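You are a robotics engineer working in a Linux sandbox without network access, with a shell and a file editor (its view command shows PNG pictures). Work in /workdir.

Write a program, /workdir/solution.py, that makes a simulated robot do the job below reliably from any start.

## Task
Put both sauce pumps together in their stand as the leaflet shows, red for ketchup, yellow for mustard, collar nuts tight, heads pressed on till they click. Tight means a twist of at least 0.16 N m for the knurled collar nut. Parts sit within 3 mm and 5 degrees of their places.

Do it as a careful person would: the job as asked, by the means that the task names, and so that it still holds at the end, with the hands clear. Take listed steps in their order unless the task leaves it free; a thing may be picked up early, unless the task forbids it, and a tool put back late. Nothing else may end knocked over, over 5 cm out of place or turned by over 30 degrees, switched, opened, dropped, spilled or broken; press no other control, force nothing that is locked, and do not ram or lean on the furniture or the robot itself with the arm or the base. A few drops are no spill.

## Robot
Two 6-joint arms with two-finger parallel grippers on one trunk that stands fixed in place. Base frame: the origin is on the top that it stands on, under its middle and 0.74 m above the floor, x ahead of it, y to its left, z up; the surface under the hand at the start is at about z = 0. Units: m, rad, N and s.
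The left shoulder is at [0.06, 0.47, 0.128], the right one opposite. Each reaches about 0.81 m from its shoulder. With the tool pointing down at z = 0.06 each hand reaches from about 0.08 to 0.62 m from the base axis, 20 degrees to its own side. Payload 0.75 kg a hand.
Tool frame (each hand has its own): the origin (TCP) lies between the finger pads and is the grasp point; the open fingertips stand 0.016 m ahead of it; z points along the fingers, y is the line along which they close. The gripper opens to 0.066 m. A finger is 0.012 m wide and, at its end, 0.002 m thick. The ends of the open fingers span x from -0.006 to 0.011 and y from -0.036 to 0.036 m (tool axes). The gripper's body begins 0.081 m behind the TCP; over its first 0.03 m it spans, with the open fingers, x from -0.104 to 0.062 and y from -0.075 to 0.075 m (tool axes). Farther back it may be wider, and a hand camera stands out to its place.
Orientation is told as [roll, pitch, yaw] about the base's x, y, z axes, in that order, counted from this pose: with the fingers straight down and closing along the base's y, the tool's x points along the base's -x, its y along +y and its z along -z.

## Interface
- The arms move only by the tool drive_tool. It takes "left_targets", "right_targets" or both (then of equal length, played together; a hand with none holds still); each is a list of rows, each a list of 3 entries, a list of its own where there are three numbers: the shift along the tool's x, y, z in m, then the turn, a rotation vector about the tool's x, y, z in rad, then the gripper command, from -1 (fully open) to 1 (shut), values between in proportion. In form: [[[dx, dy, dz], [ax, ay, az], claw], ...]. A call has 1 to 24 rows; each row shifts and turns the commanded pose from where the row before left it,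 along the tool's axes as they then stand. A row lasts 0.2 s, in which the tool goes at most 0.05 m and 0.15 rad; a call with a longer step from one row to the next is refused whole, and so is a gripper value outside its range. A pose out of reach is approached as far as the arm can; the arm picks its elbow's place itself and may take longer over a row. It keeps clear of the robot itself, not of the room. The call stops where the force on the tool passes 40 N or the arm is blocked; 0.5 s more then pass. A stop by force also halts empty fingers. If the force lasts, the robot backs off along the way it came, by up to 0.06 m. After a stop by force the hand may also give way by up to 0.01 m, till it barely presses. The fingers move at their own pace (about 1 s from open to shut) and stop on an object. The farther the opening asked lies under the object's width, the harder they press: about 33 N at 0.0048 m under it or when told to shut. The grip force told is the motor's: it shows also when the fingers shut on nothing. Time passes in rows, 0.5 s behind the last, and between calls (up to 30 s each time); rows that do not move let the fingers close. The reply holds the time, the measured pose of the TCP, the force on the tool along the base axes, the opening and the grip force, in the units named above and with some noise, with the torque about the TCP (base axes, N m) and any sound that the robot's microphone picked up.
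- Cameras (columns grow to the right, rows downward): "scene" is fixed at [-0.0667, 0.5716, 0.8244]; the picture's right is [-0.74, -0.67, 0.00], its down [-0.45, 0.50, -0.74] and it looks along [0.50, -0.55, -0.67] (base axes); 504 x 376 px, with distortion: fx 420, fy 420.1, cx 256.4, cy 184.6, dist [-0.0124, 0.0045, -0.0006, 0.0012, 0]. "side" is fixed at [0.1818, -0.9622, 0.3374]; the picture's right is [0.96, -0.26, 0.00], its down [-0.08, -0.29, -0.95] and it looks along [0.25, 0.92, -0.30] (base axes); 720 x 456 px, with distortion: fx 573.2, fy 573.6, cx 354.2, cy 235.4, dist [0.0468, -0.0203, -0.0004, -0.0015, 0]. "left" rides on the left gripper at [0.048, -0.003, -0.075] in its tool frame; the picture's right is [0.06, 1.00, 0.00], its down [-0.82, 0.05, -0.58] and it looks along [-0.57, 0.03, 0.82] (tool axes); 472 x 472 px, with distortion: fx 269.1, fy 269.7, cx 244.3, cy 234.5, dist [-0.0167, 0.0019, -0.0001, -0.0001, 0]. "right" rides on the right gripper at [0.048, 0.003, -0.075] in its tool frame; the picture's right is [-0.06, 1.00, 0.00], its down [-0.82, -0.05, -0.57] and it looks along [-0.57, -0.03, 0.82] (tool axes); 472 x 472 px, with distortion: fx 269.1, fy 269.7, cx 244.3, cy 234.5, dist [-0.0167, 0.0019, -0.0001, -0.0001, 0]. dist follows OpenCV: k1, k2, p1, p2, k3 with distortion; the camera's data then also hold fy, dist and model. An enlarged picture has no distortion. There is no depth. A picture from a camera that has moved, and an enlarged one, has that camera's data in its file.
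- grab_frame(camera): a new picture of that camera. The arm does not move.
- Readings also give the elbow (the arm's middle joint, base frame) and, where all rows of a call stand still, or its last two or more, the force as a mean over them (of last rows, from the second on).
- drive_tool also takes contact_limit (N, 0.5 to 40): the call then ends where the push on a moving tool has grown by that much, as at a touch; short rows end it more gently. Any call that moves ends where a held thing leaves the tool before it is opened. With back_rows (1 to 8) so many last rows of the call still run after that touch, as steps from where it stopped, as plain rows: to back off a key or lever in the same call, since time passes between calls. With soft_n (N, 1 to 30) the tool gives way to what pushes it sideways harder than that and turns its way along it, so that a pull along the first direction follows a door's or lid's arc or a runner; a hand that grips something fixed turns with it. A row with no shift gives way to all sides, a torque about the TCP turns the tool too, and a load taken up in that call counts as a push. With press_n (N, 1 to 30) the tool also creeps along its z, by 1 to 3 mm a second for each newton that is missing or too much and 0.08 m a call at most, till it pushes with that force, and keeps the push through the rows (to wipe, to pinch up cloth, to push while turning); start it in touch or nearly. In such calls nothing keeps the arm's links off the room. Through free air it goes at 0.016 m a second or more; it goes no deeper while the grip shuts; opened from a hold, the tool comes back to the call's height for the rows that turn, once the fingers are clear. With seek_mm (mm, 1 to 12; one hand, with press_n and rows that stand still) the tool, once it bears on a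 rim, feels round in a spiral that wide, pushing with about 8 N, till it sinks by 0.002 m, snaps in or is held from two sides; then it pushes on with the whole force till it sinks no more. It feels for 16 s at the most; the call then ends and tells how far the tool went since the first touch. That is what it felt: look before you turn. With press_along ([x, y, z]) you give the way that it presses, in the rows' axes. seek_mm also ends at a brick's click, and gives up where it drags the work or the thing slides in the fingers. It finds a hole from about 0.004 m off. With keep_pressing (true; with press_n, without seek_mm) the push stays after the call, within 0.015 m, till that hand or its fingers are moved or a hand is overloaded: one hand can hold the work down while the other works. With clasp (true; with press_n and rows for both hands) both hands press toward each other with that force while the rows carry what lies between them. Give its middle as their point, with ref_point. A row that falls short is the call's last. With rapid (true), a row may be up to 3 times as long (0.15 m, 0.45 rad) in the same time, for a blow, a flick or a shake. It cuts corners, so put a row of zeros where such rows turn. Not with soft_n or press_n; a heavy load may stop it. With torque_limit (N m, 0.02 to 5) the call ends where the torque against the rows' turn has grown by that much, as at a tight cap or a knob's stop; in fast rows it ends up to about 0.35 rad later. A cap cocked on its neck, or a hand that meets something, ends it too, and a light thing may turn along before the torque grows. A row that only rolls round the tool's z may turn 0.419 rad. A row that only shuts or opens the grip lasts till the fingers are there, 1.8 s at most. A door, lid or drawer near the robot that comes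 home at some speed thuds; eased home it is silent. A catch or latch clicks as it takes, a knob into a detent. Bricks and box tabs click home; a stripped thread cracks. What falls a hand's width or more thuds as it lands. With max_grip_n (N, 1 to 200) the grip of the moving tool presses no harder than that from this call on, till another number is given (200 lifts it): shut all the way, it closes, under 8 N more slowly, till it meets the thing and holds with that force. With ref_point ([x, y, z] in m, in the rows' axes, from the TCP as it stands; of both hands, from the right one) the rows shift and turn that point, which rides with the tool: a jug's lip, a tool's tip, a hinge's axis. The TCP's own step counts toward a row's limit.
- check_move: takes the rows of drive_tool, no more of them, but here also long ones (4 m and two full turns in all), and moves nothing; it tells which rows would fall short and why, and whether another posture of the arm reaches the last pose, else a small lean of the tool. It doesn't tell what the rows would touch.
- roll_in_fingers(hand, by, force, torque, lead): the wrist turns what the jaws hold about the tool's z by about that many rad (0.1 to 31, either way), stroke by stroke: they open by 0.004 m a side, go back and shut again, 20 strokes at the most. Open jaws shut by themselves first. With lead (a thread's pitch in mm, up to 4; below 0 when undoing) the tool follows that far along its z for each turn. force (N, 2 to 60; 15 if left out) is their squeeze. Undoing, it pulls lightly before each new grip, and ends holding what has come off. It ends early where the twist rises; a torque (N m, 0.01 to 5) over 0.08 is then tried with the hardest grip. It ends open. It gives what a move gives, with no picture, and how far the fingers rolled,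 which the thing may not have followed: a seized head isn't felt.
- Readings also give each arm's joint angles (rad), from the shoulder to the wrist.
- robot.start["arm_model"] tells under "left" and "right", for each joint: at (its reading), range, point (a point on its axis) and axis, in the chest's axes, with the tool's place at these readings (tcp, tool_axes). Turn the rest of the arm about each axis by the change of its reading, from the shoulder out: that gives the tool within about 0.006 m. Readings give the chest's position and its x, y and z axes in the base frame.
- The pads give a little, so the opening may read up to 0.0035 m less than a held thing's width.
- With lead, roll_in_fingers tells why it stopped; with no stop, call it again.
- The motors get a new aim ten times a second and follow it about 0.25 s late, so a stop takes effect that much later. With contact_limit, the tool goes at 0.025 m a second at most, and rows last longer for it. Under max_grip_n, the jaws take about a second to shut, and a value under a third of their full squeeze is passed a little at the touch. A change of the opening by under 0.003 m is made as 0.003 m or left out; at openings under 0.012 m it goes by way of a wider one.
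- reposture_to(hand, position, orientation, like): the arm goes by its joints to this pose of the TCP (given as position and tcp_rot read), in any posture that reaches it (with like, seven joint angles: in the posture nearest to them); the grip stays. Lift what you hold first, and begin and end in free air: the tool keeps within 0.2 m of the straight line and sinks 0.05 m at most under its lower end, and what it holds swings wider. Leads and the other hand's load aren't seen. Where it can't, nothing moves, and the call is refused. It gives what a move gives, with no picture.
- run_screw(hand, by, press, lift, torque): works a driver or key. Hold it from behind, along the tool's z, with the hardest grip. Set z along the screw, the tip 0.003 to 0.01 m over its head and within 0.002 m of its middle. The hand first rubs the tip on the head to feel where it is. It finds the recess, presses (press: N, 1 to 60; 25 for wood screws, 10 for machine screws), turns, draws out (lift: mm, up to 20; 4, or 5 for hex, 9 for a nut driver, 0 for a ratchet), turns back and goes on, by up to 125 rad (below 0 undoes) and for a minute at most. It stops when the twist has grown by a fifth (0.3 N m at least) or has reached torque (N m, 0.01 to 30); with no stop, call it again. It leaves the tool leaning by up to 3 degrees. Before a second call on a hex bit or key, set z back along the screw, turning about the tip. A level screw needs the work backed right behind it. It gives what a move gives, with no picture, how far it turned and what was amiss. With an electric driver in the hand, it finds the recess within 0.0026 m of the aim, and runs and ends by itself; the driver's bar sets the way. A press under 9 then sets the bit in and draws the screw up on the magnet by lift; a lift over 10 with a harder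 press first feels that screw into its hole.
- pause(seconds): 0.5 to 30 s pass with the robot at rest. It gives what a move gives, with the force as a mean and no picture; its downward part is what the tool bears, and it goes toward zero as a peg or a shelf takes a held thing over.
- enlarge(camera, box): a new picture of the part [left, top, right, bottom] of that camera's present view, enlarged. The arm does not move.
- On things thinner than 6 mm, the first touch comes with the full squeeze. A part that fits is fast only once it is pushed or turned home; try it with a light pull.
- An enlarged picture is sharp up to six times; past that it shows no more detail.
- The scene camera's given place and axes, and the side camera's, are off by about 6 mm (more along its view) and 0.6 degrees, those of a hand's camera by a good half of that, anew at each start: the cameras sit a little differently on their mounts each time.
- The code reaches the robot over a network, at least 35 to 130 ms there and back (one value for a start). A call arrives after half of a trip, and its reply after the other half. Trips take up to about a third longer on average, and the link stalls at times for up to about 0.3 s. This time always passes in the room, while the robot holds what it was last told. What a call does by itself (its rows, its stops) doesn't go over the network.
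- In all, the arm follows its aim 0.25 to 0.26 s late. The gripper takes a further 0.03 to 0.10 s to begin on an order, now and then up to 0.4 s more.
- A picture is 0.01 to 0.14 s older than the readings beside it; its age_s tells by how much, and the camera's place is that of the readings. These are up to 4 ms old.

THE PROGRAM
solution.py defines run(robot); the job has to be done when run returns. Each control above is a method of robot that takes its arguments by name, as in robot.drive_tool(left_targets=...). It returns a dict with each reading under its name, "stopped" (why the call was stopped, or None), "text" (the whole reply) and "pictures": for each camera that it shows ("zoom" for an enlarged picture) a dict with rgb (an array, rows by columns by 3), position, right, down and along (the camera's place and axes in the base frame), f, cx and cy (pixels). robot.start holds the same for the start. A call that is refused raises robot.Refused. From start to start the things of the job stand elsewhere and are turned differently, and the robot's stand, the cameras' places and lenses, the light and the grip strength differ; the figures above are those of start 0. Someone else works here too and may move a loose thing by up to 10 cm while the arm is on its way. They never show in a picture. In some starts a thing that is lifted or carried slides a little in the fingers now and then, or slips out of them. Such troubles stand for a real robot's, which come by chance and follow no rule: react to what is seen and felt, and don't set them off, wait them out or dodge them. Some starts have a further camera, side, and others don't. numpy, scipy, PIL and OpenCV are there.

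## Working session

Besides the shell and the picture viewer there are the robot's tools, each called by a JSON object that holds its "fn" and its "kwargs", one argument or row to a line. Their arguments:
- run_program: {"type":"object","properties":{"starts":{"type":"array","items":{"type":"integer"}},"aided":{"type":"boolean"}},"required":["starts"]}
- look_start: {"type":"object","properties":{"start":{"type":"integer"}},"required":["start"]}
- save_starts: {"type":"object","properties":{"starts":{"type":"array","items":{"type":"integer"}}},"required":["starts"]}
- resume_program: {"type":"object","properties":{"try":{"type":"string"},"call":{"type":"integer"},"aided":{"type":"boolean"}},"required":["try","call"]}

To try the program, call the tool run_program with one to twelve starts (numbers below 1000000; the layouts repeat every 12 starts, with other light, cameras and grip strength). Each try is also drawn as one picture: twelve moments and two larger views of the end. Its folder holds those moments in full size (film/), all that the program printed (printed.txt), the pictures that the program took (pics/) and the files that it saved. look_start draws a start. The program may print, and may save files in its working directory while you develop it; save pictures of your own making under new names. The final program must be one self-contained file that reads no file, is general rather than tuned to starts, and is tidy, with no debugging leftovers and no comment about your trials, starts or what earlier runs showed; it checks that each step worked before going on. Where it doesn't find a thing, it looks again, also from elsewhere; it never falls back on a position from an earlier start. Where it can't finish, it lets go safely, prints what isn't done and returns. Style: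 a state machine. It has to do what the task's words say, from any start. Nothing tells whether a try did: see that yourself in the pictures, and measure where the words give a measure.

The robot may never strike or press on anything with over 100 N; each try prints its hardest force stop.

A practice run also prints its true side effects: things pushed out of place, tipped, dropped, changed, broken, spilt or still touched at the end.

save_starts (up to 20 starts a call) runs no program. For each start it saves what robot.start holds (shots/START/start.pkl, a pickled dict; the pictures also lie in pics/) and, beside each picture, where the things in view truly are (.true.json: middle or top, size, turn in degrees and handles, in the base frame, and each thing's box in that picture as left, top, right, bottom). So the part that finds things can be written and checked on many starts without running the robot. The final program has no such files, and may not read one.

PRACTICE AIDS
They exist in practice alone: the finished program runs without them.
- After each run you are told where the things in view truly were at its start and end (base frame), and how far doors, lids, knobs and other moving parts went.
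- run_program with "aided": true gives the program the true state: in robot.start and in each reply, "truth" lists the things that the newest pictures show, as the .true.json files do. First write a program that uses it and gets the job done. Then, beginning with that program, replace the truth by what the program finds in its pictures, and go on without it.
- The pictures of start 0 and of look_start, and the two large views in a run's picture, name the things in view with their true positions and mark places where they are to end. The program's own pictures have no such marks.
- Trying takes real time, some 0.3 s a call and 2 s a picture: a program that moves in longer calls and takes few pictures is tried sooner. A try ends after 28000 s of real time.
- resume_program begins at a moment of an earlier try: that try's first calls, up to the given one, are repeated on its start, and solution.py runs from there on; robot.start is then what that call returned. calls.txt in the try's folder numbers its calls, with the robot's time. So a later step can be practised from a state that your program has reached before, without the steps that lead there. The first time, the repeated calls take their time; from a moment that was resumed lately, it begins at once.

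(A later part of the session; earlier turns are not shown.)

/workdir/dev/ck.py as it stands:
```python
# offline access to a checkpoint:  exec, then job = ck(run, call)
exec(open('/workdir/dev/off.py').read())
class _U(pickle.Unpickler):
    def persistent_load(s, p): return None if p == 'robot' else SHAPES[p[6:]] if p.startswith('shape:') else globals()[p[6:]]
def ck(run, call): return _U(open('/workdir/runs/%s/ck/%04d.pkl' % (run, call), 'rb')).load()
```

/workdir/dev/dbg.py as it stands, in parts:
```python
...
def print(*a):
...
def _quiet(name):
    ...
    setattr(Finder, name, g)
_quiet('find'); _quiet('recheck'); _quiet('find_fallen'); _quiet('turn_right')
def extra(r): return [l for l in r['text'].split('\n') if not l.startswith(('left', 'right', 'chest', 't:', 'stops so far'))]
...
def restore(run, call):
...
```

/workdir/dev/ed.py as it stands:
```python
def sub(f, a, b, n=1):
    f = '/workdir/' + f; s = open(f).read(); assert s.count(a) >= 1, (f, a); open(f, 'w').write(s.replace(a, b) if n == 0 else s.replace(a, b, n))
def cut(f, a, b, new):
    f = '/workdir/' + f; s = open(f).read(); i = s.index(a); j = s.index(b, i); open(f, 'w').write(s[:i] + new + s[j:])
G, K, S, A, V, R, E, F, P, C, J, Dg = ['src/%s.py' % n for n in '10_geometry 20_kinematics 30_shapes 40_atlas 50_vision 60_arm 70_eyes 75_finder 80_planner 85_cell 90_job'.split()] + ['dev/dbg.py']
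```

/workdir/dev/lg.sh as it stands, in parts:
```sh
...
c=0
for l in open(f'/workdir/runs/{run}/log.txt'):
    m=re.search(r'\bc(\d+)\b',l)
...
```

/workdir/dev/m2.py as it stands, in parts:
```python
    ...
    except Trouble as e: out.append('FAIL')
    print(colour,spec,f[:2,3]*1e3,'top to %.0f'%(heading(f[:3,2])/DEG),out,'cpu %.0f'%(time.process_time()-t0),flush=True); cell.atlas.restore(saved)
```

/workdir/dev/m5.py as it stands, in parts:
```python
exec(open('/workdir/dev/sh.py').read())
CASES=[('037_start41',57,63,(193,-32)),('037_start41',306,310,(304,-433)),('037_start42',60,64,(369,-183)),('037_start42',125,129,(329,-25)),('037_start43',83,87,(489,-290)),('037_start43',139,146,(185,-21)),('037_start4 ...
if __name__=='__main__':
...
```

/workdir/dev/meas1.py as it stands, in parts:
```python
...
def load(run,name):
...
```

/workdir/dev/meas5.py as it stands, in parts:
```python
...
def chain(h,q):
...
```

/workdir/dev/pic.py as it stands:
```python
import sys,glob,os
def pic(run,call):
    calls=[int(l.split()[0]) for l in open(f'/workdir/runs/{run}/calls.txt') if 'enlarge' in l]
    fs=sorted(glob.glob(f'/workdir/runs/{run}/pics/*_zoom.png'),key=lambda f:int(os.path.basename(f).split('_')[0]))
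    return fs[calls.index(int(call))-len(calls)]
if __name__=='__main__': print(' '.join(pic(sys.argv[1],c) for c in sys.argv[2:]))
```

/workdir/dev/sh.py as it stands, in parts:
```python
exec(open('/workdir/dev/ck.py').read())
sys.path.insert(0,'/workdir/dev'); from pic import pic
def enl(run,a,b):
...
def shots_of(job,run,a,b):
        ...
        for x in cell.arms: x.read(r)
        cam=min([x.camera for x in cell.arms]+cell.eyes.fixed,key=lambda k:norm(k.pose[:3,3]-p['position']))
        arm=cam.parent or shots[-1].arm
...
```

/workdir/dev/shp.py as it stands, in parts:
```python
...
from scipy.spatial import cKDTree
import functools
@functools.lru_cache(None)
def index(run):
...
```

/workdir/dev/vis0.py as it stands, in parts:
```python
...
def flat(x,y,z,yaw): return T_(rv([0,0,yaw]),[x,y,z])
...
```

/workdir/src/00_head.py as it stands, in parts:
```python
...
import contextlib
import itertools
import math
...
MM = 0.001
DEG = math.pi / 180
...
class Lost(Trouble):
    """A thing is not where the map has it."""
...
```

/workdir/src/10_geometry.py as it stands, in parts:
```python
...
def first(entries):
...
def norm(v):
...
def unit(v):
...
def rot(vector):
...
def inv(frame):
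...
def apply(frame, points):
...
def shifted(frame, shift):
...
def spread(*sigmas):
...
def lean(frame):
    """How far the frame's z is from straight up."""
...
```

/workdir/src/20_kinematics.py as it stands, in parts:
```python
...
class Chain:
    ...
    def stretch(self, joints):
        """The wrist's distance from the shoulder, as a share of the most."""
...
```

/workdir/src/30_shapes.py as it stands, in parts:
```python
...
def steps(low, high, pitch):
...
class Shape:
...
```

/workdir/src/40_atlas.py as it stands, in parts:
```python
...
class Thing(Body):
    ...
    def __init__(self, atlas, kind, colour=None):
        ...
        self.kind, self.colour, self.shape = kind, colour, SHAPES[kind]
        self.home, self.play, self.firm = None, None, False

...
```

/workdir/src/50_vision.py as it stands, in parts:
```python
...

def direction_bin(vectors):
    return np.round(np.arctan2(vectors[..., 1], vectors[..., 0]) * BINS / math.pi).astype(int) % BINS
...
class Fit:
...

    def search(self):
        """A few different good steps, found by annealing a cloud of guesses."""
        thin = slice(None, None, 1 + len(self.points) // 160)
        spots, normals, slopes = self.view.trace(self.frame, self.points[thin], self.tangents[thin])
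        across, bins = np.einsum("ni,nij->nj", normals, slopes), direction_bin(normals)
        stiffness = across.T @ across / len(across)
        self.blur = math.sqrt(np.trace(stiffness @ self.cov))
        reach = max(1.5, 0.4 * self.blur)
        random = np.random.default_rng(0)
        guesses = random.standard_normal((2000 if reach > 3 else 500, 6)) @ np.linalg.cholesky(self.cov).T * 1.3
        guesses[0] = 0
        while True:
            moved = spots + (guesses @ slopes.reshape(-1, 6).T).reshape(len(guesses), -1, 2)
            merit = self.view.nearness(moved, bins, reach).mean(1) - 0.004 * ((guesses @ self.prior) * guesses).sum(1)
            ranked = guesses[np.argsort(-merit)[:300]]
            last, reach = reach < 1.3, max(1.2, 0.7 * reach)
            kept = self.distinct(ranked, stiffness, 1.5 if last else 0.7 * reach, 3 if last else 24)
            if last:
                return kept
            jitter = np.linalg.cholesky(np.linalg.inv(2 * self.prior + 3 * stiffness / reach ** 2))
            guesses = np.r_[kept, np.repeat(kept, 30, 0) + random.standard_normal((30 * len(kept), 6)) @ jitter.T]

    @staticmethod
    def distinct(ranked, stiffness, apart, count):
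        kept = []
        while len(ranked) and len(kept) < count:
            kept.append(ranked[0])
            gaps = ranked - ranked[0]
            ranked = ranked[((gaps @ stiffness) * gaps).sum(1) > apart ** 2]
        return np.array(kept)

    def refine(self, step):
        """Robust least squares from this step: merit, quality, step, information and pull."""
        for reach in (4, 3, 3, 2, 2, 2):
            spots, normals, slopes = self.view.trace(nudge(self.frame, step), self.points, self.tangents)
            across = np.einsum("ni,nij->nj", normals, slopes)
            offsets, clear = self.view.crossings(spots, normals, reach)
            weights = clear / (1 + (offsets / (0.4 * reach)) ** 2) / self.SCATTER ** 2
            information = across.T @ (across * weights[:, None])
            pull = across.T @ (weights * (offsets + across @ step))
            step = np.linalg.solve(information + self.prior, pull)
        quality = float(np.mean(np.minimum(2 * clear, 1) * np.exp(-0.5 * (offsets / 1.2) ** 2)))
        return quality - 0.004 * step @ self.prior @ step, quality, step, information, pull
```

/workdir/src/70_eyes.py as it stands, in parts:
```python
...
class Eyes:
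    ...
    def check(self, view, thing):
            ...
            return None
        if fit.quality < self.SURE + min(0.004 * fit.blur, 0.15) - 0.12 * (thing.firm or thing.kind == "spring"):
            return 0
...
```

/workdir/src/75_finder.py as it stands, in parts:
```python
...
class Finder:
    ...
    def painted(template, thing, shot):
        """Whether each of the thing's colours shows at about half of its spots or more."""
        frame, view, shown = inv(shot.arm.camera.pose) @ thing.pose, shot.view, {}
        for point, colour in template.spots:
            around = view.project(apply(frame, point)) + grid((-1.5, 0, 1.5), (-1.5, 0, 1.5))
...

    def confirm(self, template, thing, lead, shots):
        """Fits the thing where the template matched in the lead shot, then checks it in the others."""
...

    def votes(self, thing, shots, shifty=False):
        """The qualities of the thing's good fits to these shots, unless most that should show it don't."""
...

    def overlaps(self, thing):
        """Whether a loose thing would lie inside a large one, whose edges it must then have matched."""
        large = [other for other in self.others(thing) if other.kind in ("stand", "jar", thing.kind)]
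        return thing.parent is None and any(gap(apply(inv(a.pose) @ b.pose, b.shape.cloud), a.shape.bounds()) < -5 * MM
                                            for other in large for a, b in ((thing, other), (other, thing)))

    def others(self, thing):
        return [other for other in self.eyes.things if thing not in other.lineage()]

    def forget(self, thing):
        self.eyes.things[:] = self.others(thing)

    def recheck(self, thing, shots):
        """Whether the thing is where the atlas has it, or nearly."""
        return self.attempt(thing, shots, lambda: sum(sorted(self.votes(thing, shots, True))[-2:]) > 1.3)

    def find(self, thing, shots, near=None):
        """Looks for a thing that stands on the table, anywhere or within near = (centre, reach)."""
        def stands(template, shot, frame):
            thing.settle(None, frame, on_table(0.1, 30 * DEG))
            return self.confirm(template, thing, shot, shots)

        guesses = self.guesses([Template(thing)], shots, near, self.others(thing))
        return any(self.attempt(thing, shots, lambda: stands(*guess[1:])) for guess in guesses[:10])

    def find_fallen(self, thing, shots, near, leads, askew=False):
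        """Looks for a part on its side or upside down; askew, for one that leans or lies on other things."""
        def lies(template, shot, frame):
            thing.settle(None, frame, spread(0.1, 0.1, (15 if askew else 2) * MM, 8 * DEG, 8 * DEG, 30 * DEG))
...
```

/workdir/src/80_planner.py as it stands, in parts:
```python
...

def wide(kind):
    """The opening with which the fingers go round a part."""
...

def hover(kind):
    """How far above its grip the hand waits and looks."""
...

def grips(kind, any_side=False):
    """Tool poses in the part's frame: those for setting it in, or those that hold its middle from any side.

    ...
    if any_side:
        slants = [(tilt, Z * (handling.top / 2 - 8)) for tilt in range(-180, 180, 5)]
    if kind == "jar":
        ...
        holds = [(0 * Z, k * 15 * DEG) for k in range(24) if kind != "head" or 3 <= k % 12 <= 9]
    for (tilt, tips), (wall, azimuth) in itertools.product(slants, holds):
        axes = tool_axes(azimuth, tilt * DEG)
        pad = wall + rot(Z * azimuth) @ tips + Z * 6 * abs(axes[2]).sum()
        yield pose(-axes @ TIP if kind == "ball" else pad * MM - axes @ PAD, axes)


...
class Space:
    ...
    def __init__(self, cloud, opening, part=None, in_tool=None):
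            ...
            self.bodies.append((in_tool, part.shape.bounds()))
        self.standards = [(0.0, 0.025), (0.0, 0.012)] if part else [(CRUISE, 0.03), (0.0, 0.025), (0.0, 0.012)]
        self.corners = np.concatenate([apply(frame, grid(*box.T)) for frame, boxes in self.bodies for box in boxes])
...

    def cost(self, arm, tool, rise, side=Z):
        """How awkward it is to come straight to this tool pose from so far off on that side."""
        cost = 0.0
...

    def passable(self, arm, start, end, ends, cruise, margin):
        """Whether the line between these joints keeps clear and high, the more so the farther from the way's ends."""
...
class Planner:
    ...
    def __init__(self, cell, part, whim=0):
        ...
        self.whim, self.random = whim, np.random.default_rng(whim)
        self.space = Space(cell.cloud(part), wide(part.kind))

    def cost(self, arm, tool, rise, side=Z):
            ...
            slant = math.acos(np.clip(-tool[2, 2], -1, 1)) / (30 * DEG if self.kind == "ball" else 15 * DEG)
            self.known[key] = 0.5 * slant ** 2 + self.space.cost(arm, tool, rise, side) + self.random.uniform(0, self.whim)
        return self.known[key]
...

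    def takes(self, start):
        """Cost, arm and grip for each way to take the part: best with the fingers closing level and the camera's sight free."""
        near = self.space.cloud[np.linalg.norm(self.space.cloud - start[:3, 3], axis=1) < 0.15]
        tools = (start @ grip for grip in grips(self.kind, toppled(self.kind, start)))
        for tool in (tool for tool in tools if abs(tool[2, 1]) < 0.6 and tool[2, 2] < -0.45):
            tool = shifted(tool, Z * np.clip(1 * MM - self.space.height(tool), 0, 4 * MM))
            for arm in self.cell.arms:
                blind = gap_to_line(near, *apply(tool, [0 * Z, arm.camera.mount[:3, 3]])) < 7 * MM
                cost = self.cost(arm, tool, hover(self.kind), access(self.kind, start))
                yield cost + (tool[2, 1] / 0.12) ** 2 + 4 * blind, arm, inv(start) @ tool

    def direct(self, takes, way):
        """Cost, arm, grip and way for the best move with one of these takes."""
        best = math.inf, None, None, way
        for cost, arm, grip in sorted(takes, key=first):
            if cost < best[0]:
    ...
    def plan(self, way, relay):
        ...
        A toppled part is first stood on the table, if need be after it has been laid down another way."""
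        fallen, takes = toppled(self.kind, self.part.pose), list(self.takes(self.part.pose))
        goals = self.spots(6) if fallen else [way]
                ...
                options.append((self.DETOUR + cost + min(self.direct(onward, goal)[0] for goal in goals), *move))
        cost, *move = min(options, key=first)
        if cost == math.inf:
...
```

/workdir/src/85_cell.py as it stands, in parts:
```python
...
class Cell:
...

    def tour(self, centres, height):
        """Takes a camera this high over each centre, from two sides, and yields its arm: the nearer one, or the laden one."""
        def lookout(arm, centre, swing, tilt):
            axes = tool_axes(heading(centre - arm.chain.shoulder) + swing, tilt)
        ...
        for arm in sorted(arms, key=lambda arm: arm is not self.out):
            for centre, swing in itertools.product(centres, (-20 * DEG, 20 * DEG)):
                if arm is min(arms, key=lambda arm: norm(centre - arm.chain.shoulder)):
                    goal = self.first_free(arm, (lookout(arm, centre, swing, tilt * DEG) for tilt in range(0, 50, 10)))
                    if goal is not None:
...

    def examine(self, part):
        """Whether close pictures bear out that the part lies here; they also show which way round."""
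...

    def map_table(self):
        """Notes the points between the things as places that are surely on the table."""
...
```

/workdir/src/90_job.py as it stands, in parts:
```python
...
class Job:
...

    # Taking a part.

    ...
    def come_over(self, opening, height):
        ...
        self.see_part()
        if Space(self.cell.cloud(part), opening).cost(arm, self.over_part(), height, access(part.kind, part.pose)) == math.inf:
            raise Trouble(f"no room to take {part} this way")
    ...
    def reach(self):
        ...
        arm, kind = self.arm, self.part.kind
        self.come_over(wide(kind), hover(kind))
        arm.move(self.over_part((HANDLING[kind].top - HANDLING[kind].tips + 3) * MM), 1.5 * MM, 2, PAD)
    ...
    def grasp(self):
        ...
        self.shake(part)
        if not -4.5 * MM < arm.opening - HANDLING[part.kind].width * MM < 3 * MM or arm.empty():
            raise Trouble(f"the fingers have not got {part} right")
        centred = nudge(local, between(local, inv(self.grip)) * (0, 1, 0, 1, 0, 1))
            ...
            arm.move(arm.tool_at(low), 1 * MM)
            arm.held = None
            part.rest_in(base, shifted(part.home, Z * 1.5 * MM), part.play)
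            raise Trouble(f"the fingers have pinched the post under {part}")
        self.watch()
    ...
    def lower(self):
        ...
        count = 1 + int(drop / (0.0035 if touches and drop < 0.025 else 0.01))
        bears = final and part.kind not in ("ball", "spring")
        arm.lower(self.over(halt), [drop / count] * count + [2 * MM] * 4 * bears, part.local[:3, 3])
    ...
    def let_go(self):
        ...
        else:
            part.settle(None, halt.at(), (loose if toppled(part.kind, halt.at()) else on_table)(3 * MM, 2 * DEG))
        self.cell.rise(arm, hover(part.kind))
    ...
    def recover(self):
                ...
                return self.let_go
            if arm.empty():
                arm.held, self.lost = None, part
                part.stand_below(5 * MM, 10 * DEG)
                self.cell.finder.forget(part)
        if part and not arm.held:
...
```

View /tmp/m.png

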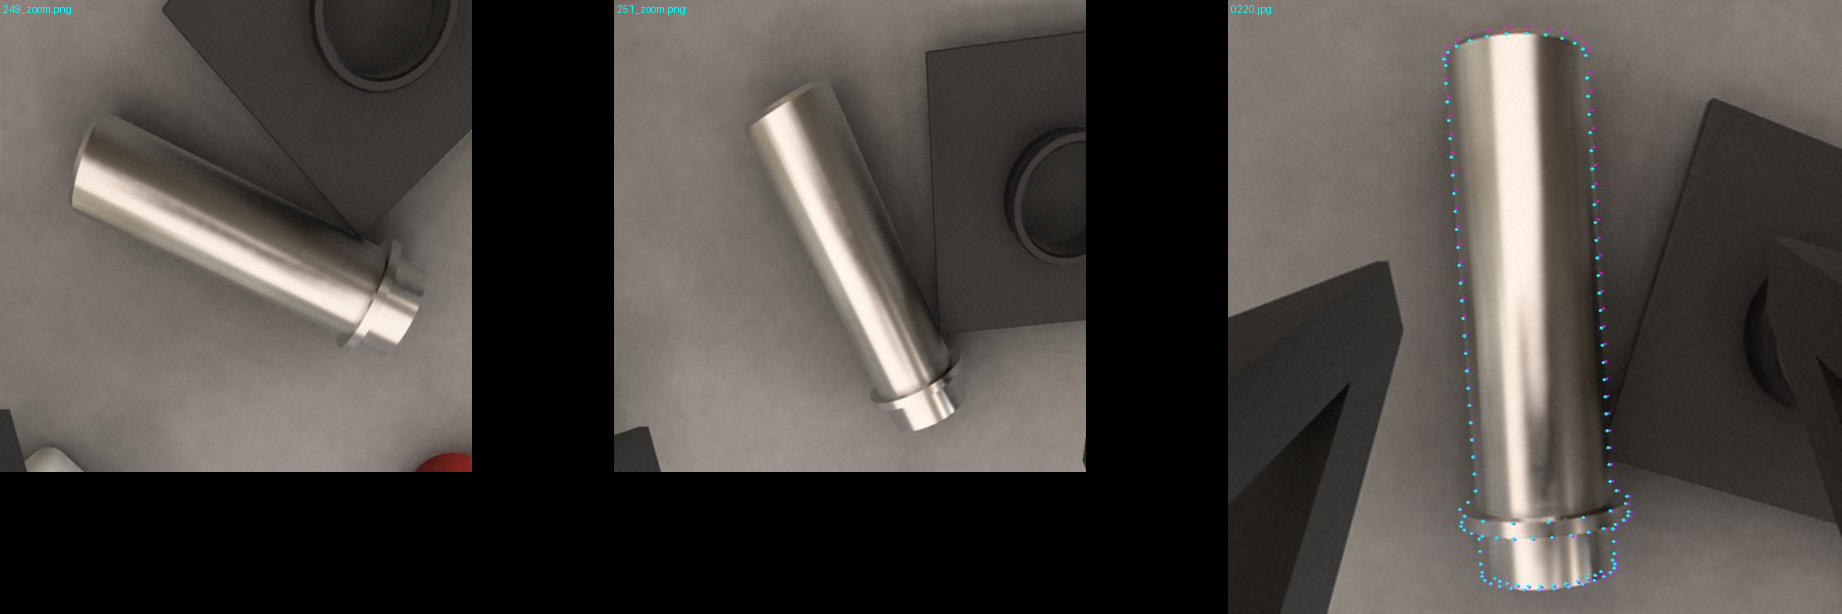

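```bash
cd /workdir && cat > /tmp/e2.py <<'EOF'
exec(open('/workdir/dev/ed.py').read())
cut(F,'    def confirm(self','    def votes(self','''    def lay_on(self, template, thing, lead):
        """The quality of the thing's fit where the template matched in the lead shot, if its colours are there too."""
        lead.arm.stand_at(lead.joints)
        frame, slope = thing.seen_from(lead.arm.camera)
        sight, up = unit(frame[:3, 3]), lead.arm.camera.pose[2, :3]
        matched = np.zeros((6, 6))
        matched[:3, :3] = (np.eye(3) - np.outer(sight, sight)) / (1.2 * template.cell) ** 2
        matched[3:, 3:] = np.outer(up, up) / (4 * DEG) ** 2
        self.atlas.correct(slope, matched, np.zeros(6))
        return (self.eyes.check(lead.view, thing) or 0) * self.painted(template, thing, lead)

''')
cut(F,'    def find(self','    def find_fallen(','''    def find(self, thing, shots, near=None):
        """Looks for a thing that stands on the table, anywhere or within near = (centre, reach)."""
        def stands(template, lead, frame):
            thing.settle(None, frame, on_table(0.1, 30 * DEG))
            quality = self.lay_on(template, thing, lead)
            agreed = quality and self.votes(thing, [shot for shot in shots if shot is not lead])
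            return agreed and quality + max(agreed) > (1.15 if template.spots else 1.35)

        guesses = self.guesses([Template(thing)], shots, near, self.others(thing))
        return any(self.attempt(thing, shots, lambda: stands(*guess[1:])) for guess in guesses[:10])

''')
s=open('/workdir/'+F).read(); s=s[:s.index('    def find_fallen(')]+'''    @staticmethod
    def stances(part, angles, heights=(0,)):
        angles = [0] if part.kind == "ball" else [0, 180, *angles, *(-angle for angle in angles if part.kind == "head")]
        return [Template(part, Y * angle * DEG, height) for angle in angles for height in heights]

    def sightings(self, part, shots, near):
        """Poses at which the shots show something like this part, standing or fallen; the likeliest first."""
        return [frame for *_, frame in self.guesses(self.stances(part, [90]), shots, near, self.others(part))]

    def pin_down(self, part, shots):
        """Finds from close shots how a fallen part lies: it may lean on other things, and look much alike from several sides."""
        def tried(template, lead, frame):
            self.atlas.restore(before)
            part.settle(None, frame, spread(0.1, 0.1, 10 * MM, 8 * DEG, 8 * DEG, 30 * DEG))
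            if not self.lay_on(template, part, lead):
                return 0, before
            self.votes(part, [shot for shot in shots if shot is not lead])
            return 0 if self.overlaps(part) else self.merit(part, shots) + 0.02 * part.pose[2, 2], self.atlas.save()

        def lies():
            merit, best = max((tried(template, lead, frame @ flip) for _, template, lead, frame in guesses[:40] for flip in flips),
                              key=first, default=(0, before))
            self.atlas.restore(best)
            return merit > Eyes.SURE

        middle, before = part.shape.middle(), self.atlas.save()
        turns = [0 * Y, 180 * Y] + ([90 * X, -90 * X, 90 * Y, -90 * Y] if part.kind == "jar" else [])
        flips = [pose(middle, rot(turn * DEG)) @ pose(-middle) for turn in turns]
        place, others = apply(part.pose, middle), self.others(part)
        heights = {0, *(round(thing.shape.cloud[:, 2].max() + thing.pose[2, 3], 2) for thing in others
                        if thing.kind in ("rack", "lid") and norm((thing.pose[:3, 3] - place)[:2]) < 0.12)}
        guesses = self.guesses(self.stances(part, [20, 45, 70, 90, 110], heights), [shot for shot in shots if shot.view.camera.parent],
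                               (place, 0.07), [thing for thing in others if thing.kind in (part.kind, "leaflet")])
        return self.attempt(part, shots, lies)

    def merit(self, thing, shots):
        """The mean quality of the thing's fits to those shots that show it, two at least."""
        fits = []
        for shot in shots:
            shot.arm.stand_at(shot.joints)
            fits.append(self.eyes.fit(shot.view, thing)[0])
        qualities = [fit.quality for fit in fits if fit]
        return sum(qualities) / max(len(qualities), 2)
'''
open('/workdir/'+F,'w').write(s)
sub(A,'self.home, self.play, self.firm = None, None, False','self.home, self.play, self.firm, self.fallen = None, None, False, False')
sub(E,'(thing.firm or thing.kind == "spring")','(thing.firm or thing.fallen or thing.kind == "spring")')
sub('dev/ck.py','class _U','Thing.fallen = False\nclass _U')
sub(Dg,'class _U','Thing.fallen = False\nclass _U')
sub(Dg,"_quiet('find_fallen'); _quiet('turn_right')","_quiet('pin_down')")
EOF
python3 /tmp/e2.py; cat > dev/m6.py <<'EOF'
exec(open('/workdir/dev/sh.py').read())
import re
TRUE={('037_start41',57):(193,-32,16,88),('037_start41',126):(193,-32,16,88),('037_start41',306):(304,-433,23,90),('037_start42',60):(369,-183,28,0),('037_start42',125):(329,-25,8,94),('037_start43',83):(489,-290,11,98),('037_start43',139):(185,-21,20,20),('037_start44',83):(430,-282,37,61),('037_start45',75):(297,-22,7,0),('037_start45',459):(305,-385,16,90),('037_start46',59):(232,-50,13,180)}
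for (run,c),tr in TRUE.items():
    if len(sys.argv)>1 and str(c) not in sys.argv[1:]: continue
    log=open(f'/workdir/runs/{run}/log.txt').read(); seg=log[log.index(f'STATE search c{c} '):]; end=int(re.search(r'STATE \w+ c(\d+)',seg[10:]).group(1))
    job=ck(run,c); part=job.part; f=job.cell.finder; part.fallen=True
    calls=enl(run,c,min(end,c+95)); names=[]
    groups=[]
    for k in calls:
        p=json.load(open(pic(run,k)[:-4]+'.json')); names.append(min(job.cell.eyes.fixed,key=lambda x:norm(x.pose[:3,3]-p['position'])) if any(norm(x.pose[:3,3]-p['position'])<.05 for x in job.cell.eyes.fixed) else None)
    idx=[i for i,n in enumerate(names) if n is job.cell.eyes.fixed[0]]
    for i in (idx[:1] if part.kind=='ball' else idx[:2]+idx[2:][-1:]):
        job=ck(run,c); part=job.part; f=job.cell.finder; part.fallen=True
        shots=shots_of(job,run,calls[i-2],calls[i+len(job.cell.eyes.fixed)-1]); s=shots[1]; s.arm.stand_at(s.joints); cam=s.arm.camera.pose
        ray=cam[:3,:3]@s.view.rays(s.view.size/2); place=cam[:3,3]-ray*(cam[2,3]-.015)/ray[2]
        part.settle(None,flat(*place[:2]),loose(.01,.1)); ms=[]
        def merit(s,*a):
            m=_m(s,*a); ms.append((round(m,2),round(lean(part.pose)/DEG),round(norm(apply(part.pose,part.shape.middle())*1e3-tr[:3])))); return m
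        _m=globals().setdefault('_m0',Finder.merit); Finder.merit=merit
        t=time.process_time(); r=f.pin_down(part,shots); ms.sort(reverse=True)
        print(run[-2:],calls[i],part.kind,tr[3],'aim off %.0f'%norm(place[:2]*1e3-tr[:2]),r,len(ms),ms[:2],'other',[m for m in ms if abs(m[1]-ms[0][1])>12 or abs(m[2]-ms[0][2])>6][:2],'cpu %.0f'%(time.process_time()-t),flush=True)
EOF
python3 dev/m6.py
```

```text
41 86 barrel 88 aim off 119 False 1 [(0.4, 175, 131)] other [] cpu 7
41 121 barrel 88 aim off 303 True 15 [(0.66, 92, 285), (0.59, 93, 284)] other [(0.49, 101, 307), (0.46, 162, 295)] cpu 11
41 135 barrel 88 aim off 302 True 23 [(0.54, 91, 306), (0.5, 92, 284)] other [(0.5, 92, 284), (0.5, 91, 284)] cpu 12
41 161 barrel 88 aim off 309 True 17 [(0.63, 91, 306), (0.56, 90, 304)] other [(0.47, 88, 283), (0.42, 88, 286)] cpu 12
41 215 barrel 88 aim off 11 True 17 [(0.66, 88, 4), (0.65, 88, 4)] other [(0.51, 88, 19), (0.39, 146, 22)] cpu 12
41 315 nut 90 aim off 10 True 8 [(0.74, 90, 9), (0.73, 90, 9)] other [(0.54, 106, 46), (0.54, 106, 27)] cpu 7
42 69 spring 0 aim off 12 True 28 [(0.73, 1, 5), (0.73, 1, 5)] other [(0.72, 178, 5), (0.69, 178, 5)] cpu 12
42 134 piston 94 aim off 4 True 25 [(0.78, 93, 4), (0.77, 94, 5)] other [(0.49, 73, 5), (0.48, 78, 4)] cpu 13
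43 92 piston 98 aim off 5 True 18 [(0.81, 99, 3), (0.81, 99, 3)] other [(0.5, 82, 2), (0.49, 82, 2)] cpu 13
43 151 nut 20 aim off 8 True 12 [(0.84, 20, 1), (0.84, 20, 1)] other [(0.55, 160, 1), (0.54, 160, 1)] cpu 11
44 108 barrel 61 aim off 3 True 12 [(0.78, 61, 3), (0.71, 63, 3)] other [(0.7, 119, 2), (0.7, 119, 2)] cpu 12
45 84 ball 0 aim off 4 False 0 [] other [] cpu 0
45 468 head 90 aim off 10 True 7 [(0.73, 98, 7), (0.72, 98, 7)] other [(0.48, 81, 4)] cpu 9
45 474 head 90 aim off 12 True 8 [(0.65, 98, 6), (0.65, 97, 6)] other [(0.49, 81, 4)] cpu 9
45 508 head 90 aim off 10 True 5 [(0.64, 97, 7), (0.63, 97, 7)] other [] cpu 8
46 71 nut 180 aim off 1 True 10 [(0.7, 179, 3), (0.69, 180, 3)] other [(0.54, 1, 3), (0.54, 1, 3)] cpu 9
46 98 nut 180 aim off 1 True 9 [(0.67, 180, 3), (0.67, 179, 3)] other [(0.53, 1, 3), (0.46, 151, 6)] cpu 9
46 110 nut 180 aim off 0 True 11 [(0.71, 180, 2), (0.71, 180, 2)] other [(0.51, 151, 6), (0.44, 92, 18)] cpu 10
```

```bash
cd /workdir && cat > /tmp/e3.py <<'EOF'
exec(open('/workdir/dev/ed.py').read())
cut(F,'    def overlaps(self','    def others(self','''    def overlaps(self, thing):
        """Whether a loose thing would lie inside another, whose edges it must then have matched."""
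        def depth(points, other):
            return -gap(apply(inv(other.pose), points), other.shape.bounds())

        others, middle = self.others(thing) * (thing.parent is None), apply(thing.pose, [thing.shape.middle()])
        large = [other for other in others if other.kind in ("stand", "jar", thing.kind)]
        return (thing.fallen and any(depth(middle, other) > 0 for other in others) or
                any(depth(apply(a.pose, a.shape.cloud), b) > 5 * MM for other in large for a, b in ((thing, other), (other, thing))))

''')
cut(C,'    def tour(self','        def lookout','''    def tour(self, centres, height, slant=0):
        """Takes a camera this high over each centre, from two sides, and yields its arm: the nearer one, or the laden one.

        On the second side the fingers lean by slant (degrees), if they can."""
''')
sub(C,'''            for centre, swing in itertools.product(centres, (-20 * DEG, 20 * DEG)):''','''            for centre, (swing, best) in itertools.product(centres, ((-20, 0), (20, slant))):''')
sub(C,'''                    goal = self.first_free(arm, (lookout(arm, centre, swing, tilt * DEG) for tilt in range(0, 50, 10)))''',
'''                    tilts = sorted(range(0, 50, 10), key=lambda tilt: abs(tilt - best))
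                    goal = self.first_free(arm, (lookout(arm, centre, swing * DEG, tilt * DEG) for tilt in tilts))''')
cut(C,'    def examine(self','    def map_table','''    def examine(self, part, guess):
        """Whether close pictures bear out that the part lies about there; they also show how it lies."""
        self.finder.forget(part)
        part.settle(None, guess, loose(20 * MM, 4 * DEG))
        part.fallen = True
        shots = [self.shoot(arm, [part]) for arm in self.tour([apply(guess, part.shape.middle())], 0.23, slant=30)]
        shots += [shot._replace(view=camera.view(self.eyes.frame_box(camera, [part]))) for shot in shots[-1:] for camera in self.eyes.fixed]
        return self.finder.pin_down(part, shots)

''')
cut(J,'    def search(self','    # Taking a part','''    def search(self):
        """Looks for what is lost from several sides, first where it was, then farther off; for a part, also from close by."""
        cell, finder, lost, shots, examined = self.cell, self.cell.finder, self.lost, [], []
        centre, loose_part = lost.pose[:3, 3] * (1, 1, 0), lost.kind in ORDER and not lost.firm
        doubtful = loose_part and lost.parent is None and (lost.fallen or self.troubles > 1)

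        def shows(thing, near):
            return not (doubtful and thing is lost) and (finder.recheck(thing, shots) or thing.firm or finder.find(thing, shots, near))

        def unexamined(guesses):
            for guess in guesses:
                place = apply(guess, lost.shape.middle())[:2]
                if all(norm(place - other) > 0.045 for other in examined):
                    examined.append(place)
                    yield guess

        for radius, count in ((0, 1), (0.12, 4), (0.28, 6)):
            latest, near = cell.look_over(centre + circle(count) * radius, 0.33), (centre, 0.16 + radius)
            shots += latest
            if all(shows(thing, near) for thing in dict.fromkeys([lost.lineage()[0], lost])):
                break
            guesses = [pose(centre)] * (count == 4) + finder.sightings(lost, latest, near) if loose_part else []
            if any(cell.examine(lost, guess) for guess in itertools.islice(unexamined(guesses), min(count, 3))):
                break
        else:
            self.troubles += 3
            if examined:
                lost.settle(None, pose(centre), on_table(5 * MM, 10 * DEG))
            if lost is self.part:
                raise Lost(lost)
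        self.lost = None
        return self.carry if self.arm.held else self.choose

''')
EOF
python3 /tmp/e3.py; cat src/10_geometry.py src/20_kinematics.py | sed -n 1,175p
```

```text
# ---------------------------------------------------------------- rigid motions (4 x 4 matrices)

def first(entries):
    return entries[0]


def norm(v):
    return float(np.linalg.norm(v))


def unit(v):
    return np.asarray(v, float) / max(norm(v), 1e-12)


def wrap(angle, period=2 * math.pi):
    return (angle + period / 2) % period - period / 2


def skew(v):
    return np.array([[0, -v[2], v[1]], [v[2], 0, -v[0]], [-v[1], v[0], 0]])


def rot(vector):
    return cv2.Rodrigues(np.asarray(vector, float))[0]


def rotvec(matrix):
    return Rotation.from_matrix(matrix[:3, :3]).as_rotvec()


def pose(point=(0, 0, 0), axes=np.eye(3)):
    out = np.eye(4)
    out[:3, :3], out[:3, 3] = axes, point
    return out


def flat(x=0.0, y=0.0, z=0.0, yaw=0.0):
    return pose((x, y, z), rot(Z * yaw))


def inv(frame):
    return pose(-frame[:3, :3].T @ frame[:3, 3], frame[:3, :3].T)


def apply(frame, points):
    return np.asarray(points) @ frame[:3, :3].T + frame[:3, 3]


def nudge(frame, step):
    """The frame shifted by step[:3] and turned about its own origin by step[3:], in outer axes."""
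    return pose(frame[:3, 3] + step[:3], rot(step[3:]) @ frame[:3, :3])


def between(start, end):
    """The step that nudges start onto end."""
    return np.r_[end[:3, 3] - start[:3, 3], rotvec(end[:3, :3] @ start[:3, :3].T)]


def shifted(frame, shift):
    return pose(frame[:3, 3] + shift, frame[:3, :3])


def lever(offset):
    """Turns a step of a frame into the step of a point fixed to it at this offset."""
    out = np.eye(6)
    out[:3, 3:] = -skew(offset)
    return out


def both(axes):
    return np.kron(np.eye(2), axes[:3, :3])


def spread(*sigmas):
    return np.diag(np.square(sigmas))


def heading(vector):
    return math.atan2(vector[1], vector[0])


def lean(frame):
    """How far the frame's z is from straight up."""
    return math.acos(min(1.0, frame[2, 2]))


def pointing(direction):
    """Axes whose z runs this way."""
    return rot(unit(np.cross(Z, direction)) * math.acos(unit(direction)[2]))


DOWN = np.diag([-1.0, 1.0, -1.0])


def tool_axes(azimuth, tilt=0.0):
    """Fingers down, leaning by tilt toward azimuth; the camera looks that way too."""
    return rot(Z * azimuth) @ rot(-Y * tilt) @ DOWN
# ---------------------------------------------------------------- one arm's joints

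class Chain:
    """Six joints: waist, shoulder, elbow and a wrist whose three axes meet in one point."""

    def __init__(self, model, chest):
        self.used = [i for i, axis in enumerate(model["axis"]) if any(axis)]
        self.limits = np.array(model["range"])[self.used]
        self.axes = np.array([unit(model["axis"][i]) for i in self.used])
        self.points = np.array(model["point"])[self.used] + chest
        self.tool = pose(np.add(model["tcp"], chest), Rotation.from_matrix(np.transpose(model["tool_axes"])).as_matrix())
        axes, self.points, self.tool = self.links(-np.array(model["at"])[self.used])
        self.axes = np.round(axes)
        self.signs = self.axes.sum(1)
        self.shoulder, elbow, self.wrist = self.points[[1, 2, 4]]
        self.upper, self.fore = elbow - self.shoulder, self.wrist - elbow
        self.span = norm(self.upper) + norm(self.fore)

    def links(self, joints):
        """Every joint's axis and place, and the tool's pose."""
        frame, axes, points = np.eye(4), [], []
        for axis, point, angle in zip(self.axes, self.points, joints):
            axes.append(frame[:3, :3] @ axis)
            points.append(apply(frame, point))
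            turn = rot(axis * angle)
            frame = frame @ pose(point - turn @ point, turn)
        return np.array(axes), np.array(points), frame @ self.tool

    def forward(self, joints):
        return self.links(joints)[2]

    def inverse(self, goal):
        """Joints for a tool pose with the elbow up and the wrist unflipped; None if out of reach."""
        motion = goal @ inv(self.tool)
        to_wrist = apply(motion, self.wrist) - self.shoulder
        a, b, c = norm(self.upper), norm(self.fore), norm(to_wrist)
        if not abs(a - b) + 0.05 < c < a + b - 0.002:
            return None
        waist = heading(to_wrist)
        rise = math.atan2(to_wrist[2], math.hypot(*to_wrist[:2]))
        upper = rise + math.acos((a * a + c * c - b * b) / (2 * a * c))
        fore = rise - math.acos((b * b + c * c - a * a) / (2 * b * c))
        shoulder = math.atan2(self.upper[2], self.upper[0]) - upper
        elbow = math.atan2(self.fore[2], self.fore[0]) - fore - shoulder
        hand = (rot(Z * waist) @ rot(Y * (shoulder + elbow))).T @ motion[:3, :3]
        along = int(np.argmax(abs(self.axes[3])))
        angles = Rotation.from_matrix(hand).as_euler("XYX" if along == 0 else "ZYZ")
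        return np.r_[waist, shoulder, elbow, angles] * self.signs

    def slope(self, joints):
        """The tool's step for each joint's turn."""
        axes, points, tool = self.links(joints)
        return np.r_[np.cross(axes, tool[:3, 3] - points).T, axes.T]

    def loads(self, joints):
        """About the torque (N m) that the arm's weight puts on each joint."""
        axes, points, tool = self.links(joints)
        masses = [(0.8, (points[1] + points[2]) / 2, 2), (0.7, (points[2] + points[4]) / 2, 3),
                  (0.9, apply(tool, (0, 0, -0.11)), 6)]
        loads = np.zeros(6)
        for mass, centre, carriers in masses:
            arms = centre - points[:carriers]
            loads[:carriers] += 9.81 * mass * (axes[:carriers, 1] * arms[:, 0] - axes[:carriers, 0] * arms[:, 1])
        return loads

    def stretch(self, joints):
        """The wrist's distance from the shoulder, as a share of the most."""
        return norm(self.upper + rot(self.axes[2] * joints[2]) @ self.fore) / self.span

    def allows(self, joints, spare):
        """Whether the joints are clear of their ends and neither elbow nor wrist is nearly straight, with so much to spare."""
        inside = (joints > self.limits[:, 0] + 0.08 * spare).all() and (joints < self.limits[:, 1] - 0.08 * spare).all()
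        return inside and self.stretch(joints) < 1 - 0.015 * spare and joints[4] > 0.25 * spare
```

```bash
cd /workdir && cat > /tmp/e4.py <<'EOF'
exec(open('/workdir/dev/ed.py').read())
sub(F,'''        frame, view, shown = inv(shot.arm.camera.pose) @ thing.pose, shot.view, {}
''','''        shot.arm.stand_at(shot.joints)
        frame, view, shown = inv(shot.arm.camera.pose) @ thing.pose @ inv(template.stance), shot.view, {}
''')
sub(F,'''        return self.attempt(thing, shots, lambda: sum(sorted(self.votes(thing, shots, True))[-2:]) > 1.3)
''','''        def there():
            agreed = sum(sorted(self.votes(thing, shots, True))[-2:]) > 1.3
            return agreed and (thing.kind != "ball" or any(self.painted(Template(thing), thing, shot) for shot in shots))

        return self.attempt(thing, shots, there)
''')
cut(C,'    def examine(self','    def map_table','''    def examine(self, part, guess):
        """Whether close pictures bear out that the part has fallen about there; they also show how it lies."""
        parent, local, fallen = part.parent, part.local, part.fallen
        part.settle(None, guess, loose(20 * MM, 4 * DEG))
        part.fallen = True
        shots = [self.shoot(arm, [part]) for arm in self.tour([apply(guess, part.shape.middle())], 0.23, slant=30)]
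        shots += [shot._replace(view=camera.view(self.eyes.frame_box(camera, [part]))) for shot in shots[-1:] for camera in self.eyes.fixed]
        if self.finder.pin_down(part, shots):
            return True
        part.settle(parent, local, loose(2 * MM, 2 * DEG))
        part.fallen = fallen
        return False

''')
sub(J,'''            if examined:
                lost.settle(None, pose(centre), on_table(5 * MM, 10 * DEG))
''','')
sub(J,'''                arm.held, self.lost = None, part
''','''                arm.held, self.lost, part.fallen = None, part, True
''')
# planner
cut(P,'def wide(kind)','def hover','''def wide(part):
    """The opening with which the fingers go round a part; a fallen one may lie close to other things."""
    return min(Arm.OPEN, (HANDLING[part.kind].width + (10 if part.fallen and part.kind != "jar" else 20)) * MM)


''')
sub(P,'''        slants = [(tilt, Z * (handling.top / 2 - 8)) for tilt in range(-180, 180, 5)]''',
'''        shares = (0.3, 0.5, 0.72) if handling.top > 50 else (0.5,)
        slants = [(tilt, Z * (handling.top * share - 8)) for tilt in range(-180, 180, 5) for share in shares]''')
sub(P,'those that hold its middle from any side','those that hold it from any side')
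cut(P,'    def cost(self, arm, tool, rise, side=Z):\n        """How','    def passable','''    def cost(self, arm, tool, rise, side=Z, wedge=False):
        """How awkward it is to come straight to this tool pose from so far off on that side.

        With wedge, a fingertip may as a last resort be eased in between things that nearly touch."""
        cost = 0.0
        for height in (rise, 0.0):
            joints = arm.joints_for(shifted(tool, side * height))
            if joints is None:
                return math.inf
            cost += (max(0, arm.chain.stretch(joints) - 0.92) / 0.04) ** 2 + 0.1 * joints[5] ** 2 + 0.3 * joints[3] ** 2
        least = min([self.forearm_gap(arm, joints)] + [self.gap(shifted(tool, side * z)) for z in steps(0, rise, 0.025)])
        if least > 0.5 * MM:
            return cost + (max(0, 0.012 - least) / 0.005) ** 2
        return cost + 15 + 2 * (least / MM) ** 2 if wedge and least > -4 * MM and self.height(tool) > -1 * MM else math.inf

''')
sub(P,'self.space = Space(cell.cloud(part), wide(part.kind))','self.space = Space(cell.cloud(part), wide(part))')
sub(P,'''    def cost(self, arm, tool, rise, side=Z):
        if tool''','''    def cost(self, arm, tool, rise, side=Z, wedge=False):
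        if tool''')
sub(P,'self.space.cost(arm, tool, rise, side) + self.random','self.space.cost(arm, tool, rise, side, wedge) + self.random')
cut(P,'    def takes(self','    def direct','''    def takes(self, start):
        """Cost, arm and grip for each way to take the part with nothing else between the fingers.

        They best close level, with the camera's sight free."""
        near = self.space.cloud[np.linalg.norm(self.space.cloud - start[:3, 3], axis=1) < 0.15]
        knuckles = hand_boxes(HANDLING[self.kind].width * MM)[4:2 * len(FINGER_SLABS)]
        tools = start @ grips(self.kind, toppled(self.kind, start))
        for tool in tools[(abs(tools[:, 2, 1]) < 0.6) & (tools[:, 2, 2] < -0.45)]:
            tool = shifted(tool, Z * np.clip(1 * MM - self.space.height(tool), 0, 4 * MM))
            for arm in self.cell.arms if gap(apply(inv(tool), near), knuckles) > -1 * MM else []:
                blind = gap_to_line(near, *apply(tool, [0 * Z, arm.camera.mount[:3, 3]])) < 7 * MM
                cost = self.cost(arm, tool, hover(self.kind), access(self.kind, start), self.part.fallen)
                yield cost + (tool[2, 1] / 0.12) ** 2 + 4 * blind, arm, inv(start) @ tool

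''')
cut(P,'def grips(kind','    """Tool poses','''@functools.cache
def grips(kind, any_side=False):
''')
sub(P,'''    for (tilt, tips), (wall, azimuth) in itertools.product(slants, holds):''','''    poses = []
    for (tilt, tips), (wall, azimuth) in itertools.product(slants, holds):''')
sub(P,'''        yield pose(-axes @ TIP if kind == "ball" else pad * MM - axes @ PAD, axes)
''','''        poses.append(pose(-axes @ TIP if kind == "ball" else pad * MM - axes @ PAD, axes))
    return np.array(poses)
''')
sub('src/00_head.py','import itertools','import functools\nimport itertools')
cut(P,'        fallen, takes = toppled','        cost, *move = min(options','''        lying, takes = toppled(self.kind, self.part.pose), list(self.takes(self.part.pose))
        goals = self.spots(6) if lying else [way]
        options = [self.direct(takes, goal) for goal in goals]
        for spot in self.spots(4, lying) if relay else []:
            if min(options, key=first)[0] < self.DETOUR * (4 if lying else 1):
                break
            cost, *move = self.direct(takes, spot)
            onward = list(self.takes(spot[-1].at())) if self.DETOUR + cost < min(options, key=first)[0] else []
            options.append((self.DETOUR + cost + min(self.direct(onward, goal)[0] for goal in goals), *move))
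''')
sub(P,'''[(0.0, 0.025), (0.0, 0.012)] if part else [(CRUISE, 0.03), (0.0, 0.025), (0.0, 0.012)]''','''[(CRUISE, 0.03)] * (part is None) + [(0.0, 0.025), (0.0, 0.012), (0.0, 0.004)]''')
sub(J,'self.come_over(wide(kind), hover(kind))','self.come_over(wide(self.part), hover(kind))')
sub(J,'wide(part.kind)','wide(part)')
sub(J,'''        if Space(self.cell.cloud(part), opening).cost(arm, self.over_part(), height, access(part.kind, part.pose)) == math.inf:''',
'''        space = Space(self.cell.cloud(part), opening)
        if space.cost(arm, self.over_part(), height, access(part.kind, part.pose), part.fallen) == math.inf:''')
sub(J,'''        if not -4.5 * MM < arm.opening - HANDLING[part.kind].width * MM < 3 * MM or arm.empty():
''','''        if arm.empty():
            raise Lost(part)
        if not -4.5 * MM < arm.opening - HANDLING[part.kind].width * MM < 3 * MM:
''')
sub(J,'''        arm.held = None
        self.shake(halt.guide)
''','''        arm.held, part.fallen = None, toppled(part.kind, halt.at())
        self.shake(halt.guide)
''')
sub(J,'(loose if toppled(part.kind, halt.at()) else on_table)','(loose if part.fallen else on_table)')
sub(J,'bears = final and part.kind not in ("ball", "spring")','bears = final and not (halt.guide and part.kind in ("ball", "spring"))')
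EOF
python3 /tmp/e4.py; python3 --version; cat > dev/m7.py <<'EOF'
exec(open('/workdir/dev/ck.py').read())
def tl(t): return math.copysign(math.acos(np.clip(-t[2,2],-1,1))/DEG,-t[2,0])
for spec in sys.argv[1:]:
    run,c=spec.split(':'); job=ck(run,int(c)); cell=job.cell; part=job.part; part.fallen=True; job.steps=[('set in',part.kind,part.colour)]; out=[]; t0=time.process_time()
    try:
        for _ in range(4):
            job.choose(); w=job.way; held=job.planner().bring(job.arm,inv(job.grip),w)[1]; tool=part.pose@job.grip; arm=job.arm
            out.append('%s%.0f>%.0f lat %.0f gap %.1f pad %.0f %s'%(arm.side[0],tl(tool),tl(w[-1].at()@inv(held)),math.asin(tool[2,1])/DEG,job.planner().space.gap(tool)*1e3,apply(job.grip,PAD)[2]*1e3,'lie' if lean(w[0].mouth)>1 else 'up'))
            arm.opening=wide(part); cell.space(arm).route(arm,job.over_part(hover(part.kind)))
            if lean(w[0].mouth)<1: break
            part.settle(None,w[-1].at(),loose(.001,.01))
    except Trouble as e: out.append('FAIL '+str(e))
    print(spec,part.kind,out,'cpu %.0f'%(time.process_time()-t0),flush=True)
EOF
grep -E "STATE choose" runs/037_start45/log.txt | tail -12 | head -3;  python3 dev/m7.py 037_start42:135 037_start43:93 037_start41:316 037_start46:174 037_start41:216 037_start45:509
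```

```text
Python 3.13.15
STATE choose c36 cpu55 the red pump's ball lean 0
STATE choose c436 cpu155 the yellow pump's head lean 0
STATE choose c509 cpu175 the yellow pump's head lean 98
037_start42:135 piston ["FAIL no arm can move the red pump's piston"] cpu 1
037_start43:93 piston ['r6>15 lat 0 gap -1.9 pad 43 lie', 'l40>-50 lat 0 gap 1.0 pad 64 up'] cpu 53
037_start41:316 nut ['r-20>-20 lat 2 gap 6.3 pad 13 lie', 'r55>-35 lat 0 gap 3.0 pad 13 up'] cpu 31
037_start46:174 nut ['l-35>56 lat -0 gap 2.7 pad 13 lie', 'FAIL no clear way for the left arm'] cpu 86
037_start41:216 barrel ['l-38>50 lat -3 gap 0.6 pad 32 up', 'FAIL no clear way for the left arm'] cpu 71
037_start45:509 head ["FAIL no arm can move the yellow pump's head"] cpu 0
```

```bash
cd /workdir && cat > /tmp/t.py <<'EOF'
exec(open('/workdir/dev/ck.py').read())
job=ck('037_start45',509); part=job.part; part.fallen=True; print(np.round(part.pose,3)*100)
p=job.planner(); tools=part.pose@grips('head',True); print(sorted(set(np.round(np.arcsin(tools[:,2,1])/DEG))))
print([(str(t),t.pose[:2,3]*1e3) for t in job.cell.things if norm(t.pose[:2,3]-part.pose[:2,3])<.15])
EOF
python3 /tmp/t.py; python3 mont.py /tmp/m.png 4 0.8 $(python3 dev/pic.py 037_start45 $(grep enlarge runs/037_start45/calls.txt | awk '$1>501 && $1<510{printf "%s ",$1}'))
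```

```text
[[  1.2 -60.5 -79.6  30.9]
 [-22.4 -77.7  58.8 -38.8]
 [-97.4  17.1 -14.5   1.7]
 [  0.    0.    0.  100. ]]
[np.float64(-80.0), np.float64(-77.0), np.float64(-68.0), np.float64(-64.0), np.float64(-54.0), np.float64(-49.0), np.float64(-35.0), np.float64(35.0), np.float64(49.0), np.float64(54.0), np.float64(64.0), np.float64(68.0), np.float64(77.0), np.float64(80.0)]
[("the yellow pump's ball", array([ 456.5, -377.2])), ("the yellow pump's jar", array([ 373.5, -404.8])), ("the yellow pump's nut", array([ 340.9, -490.3])), ("the yellow pump's head", array([ 309.4, -387.9]))]
```

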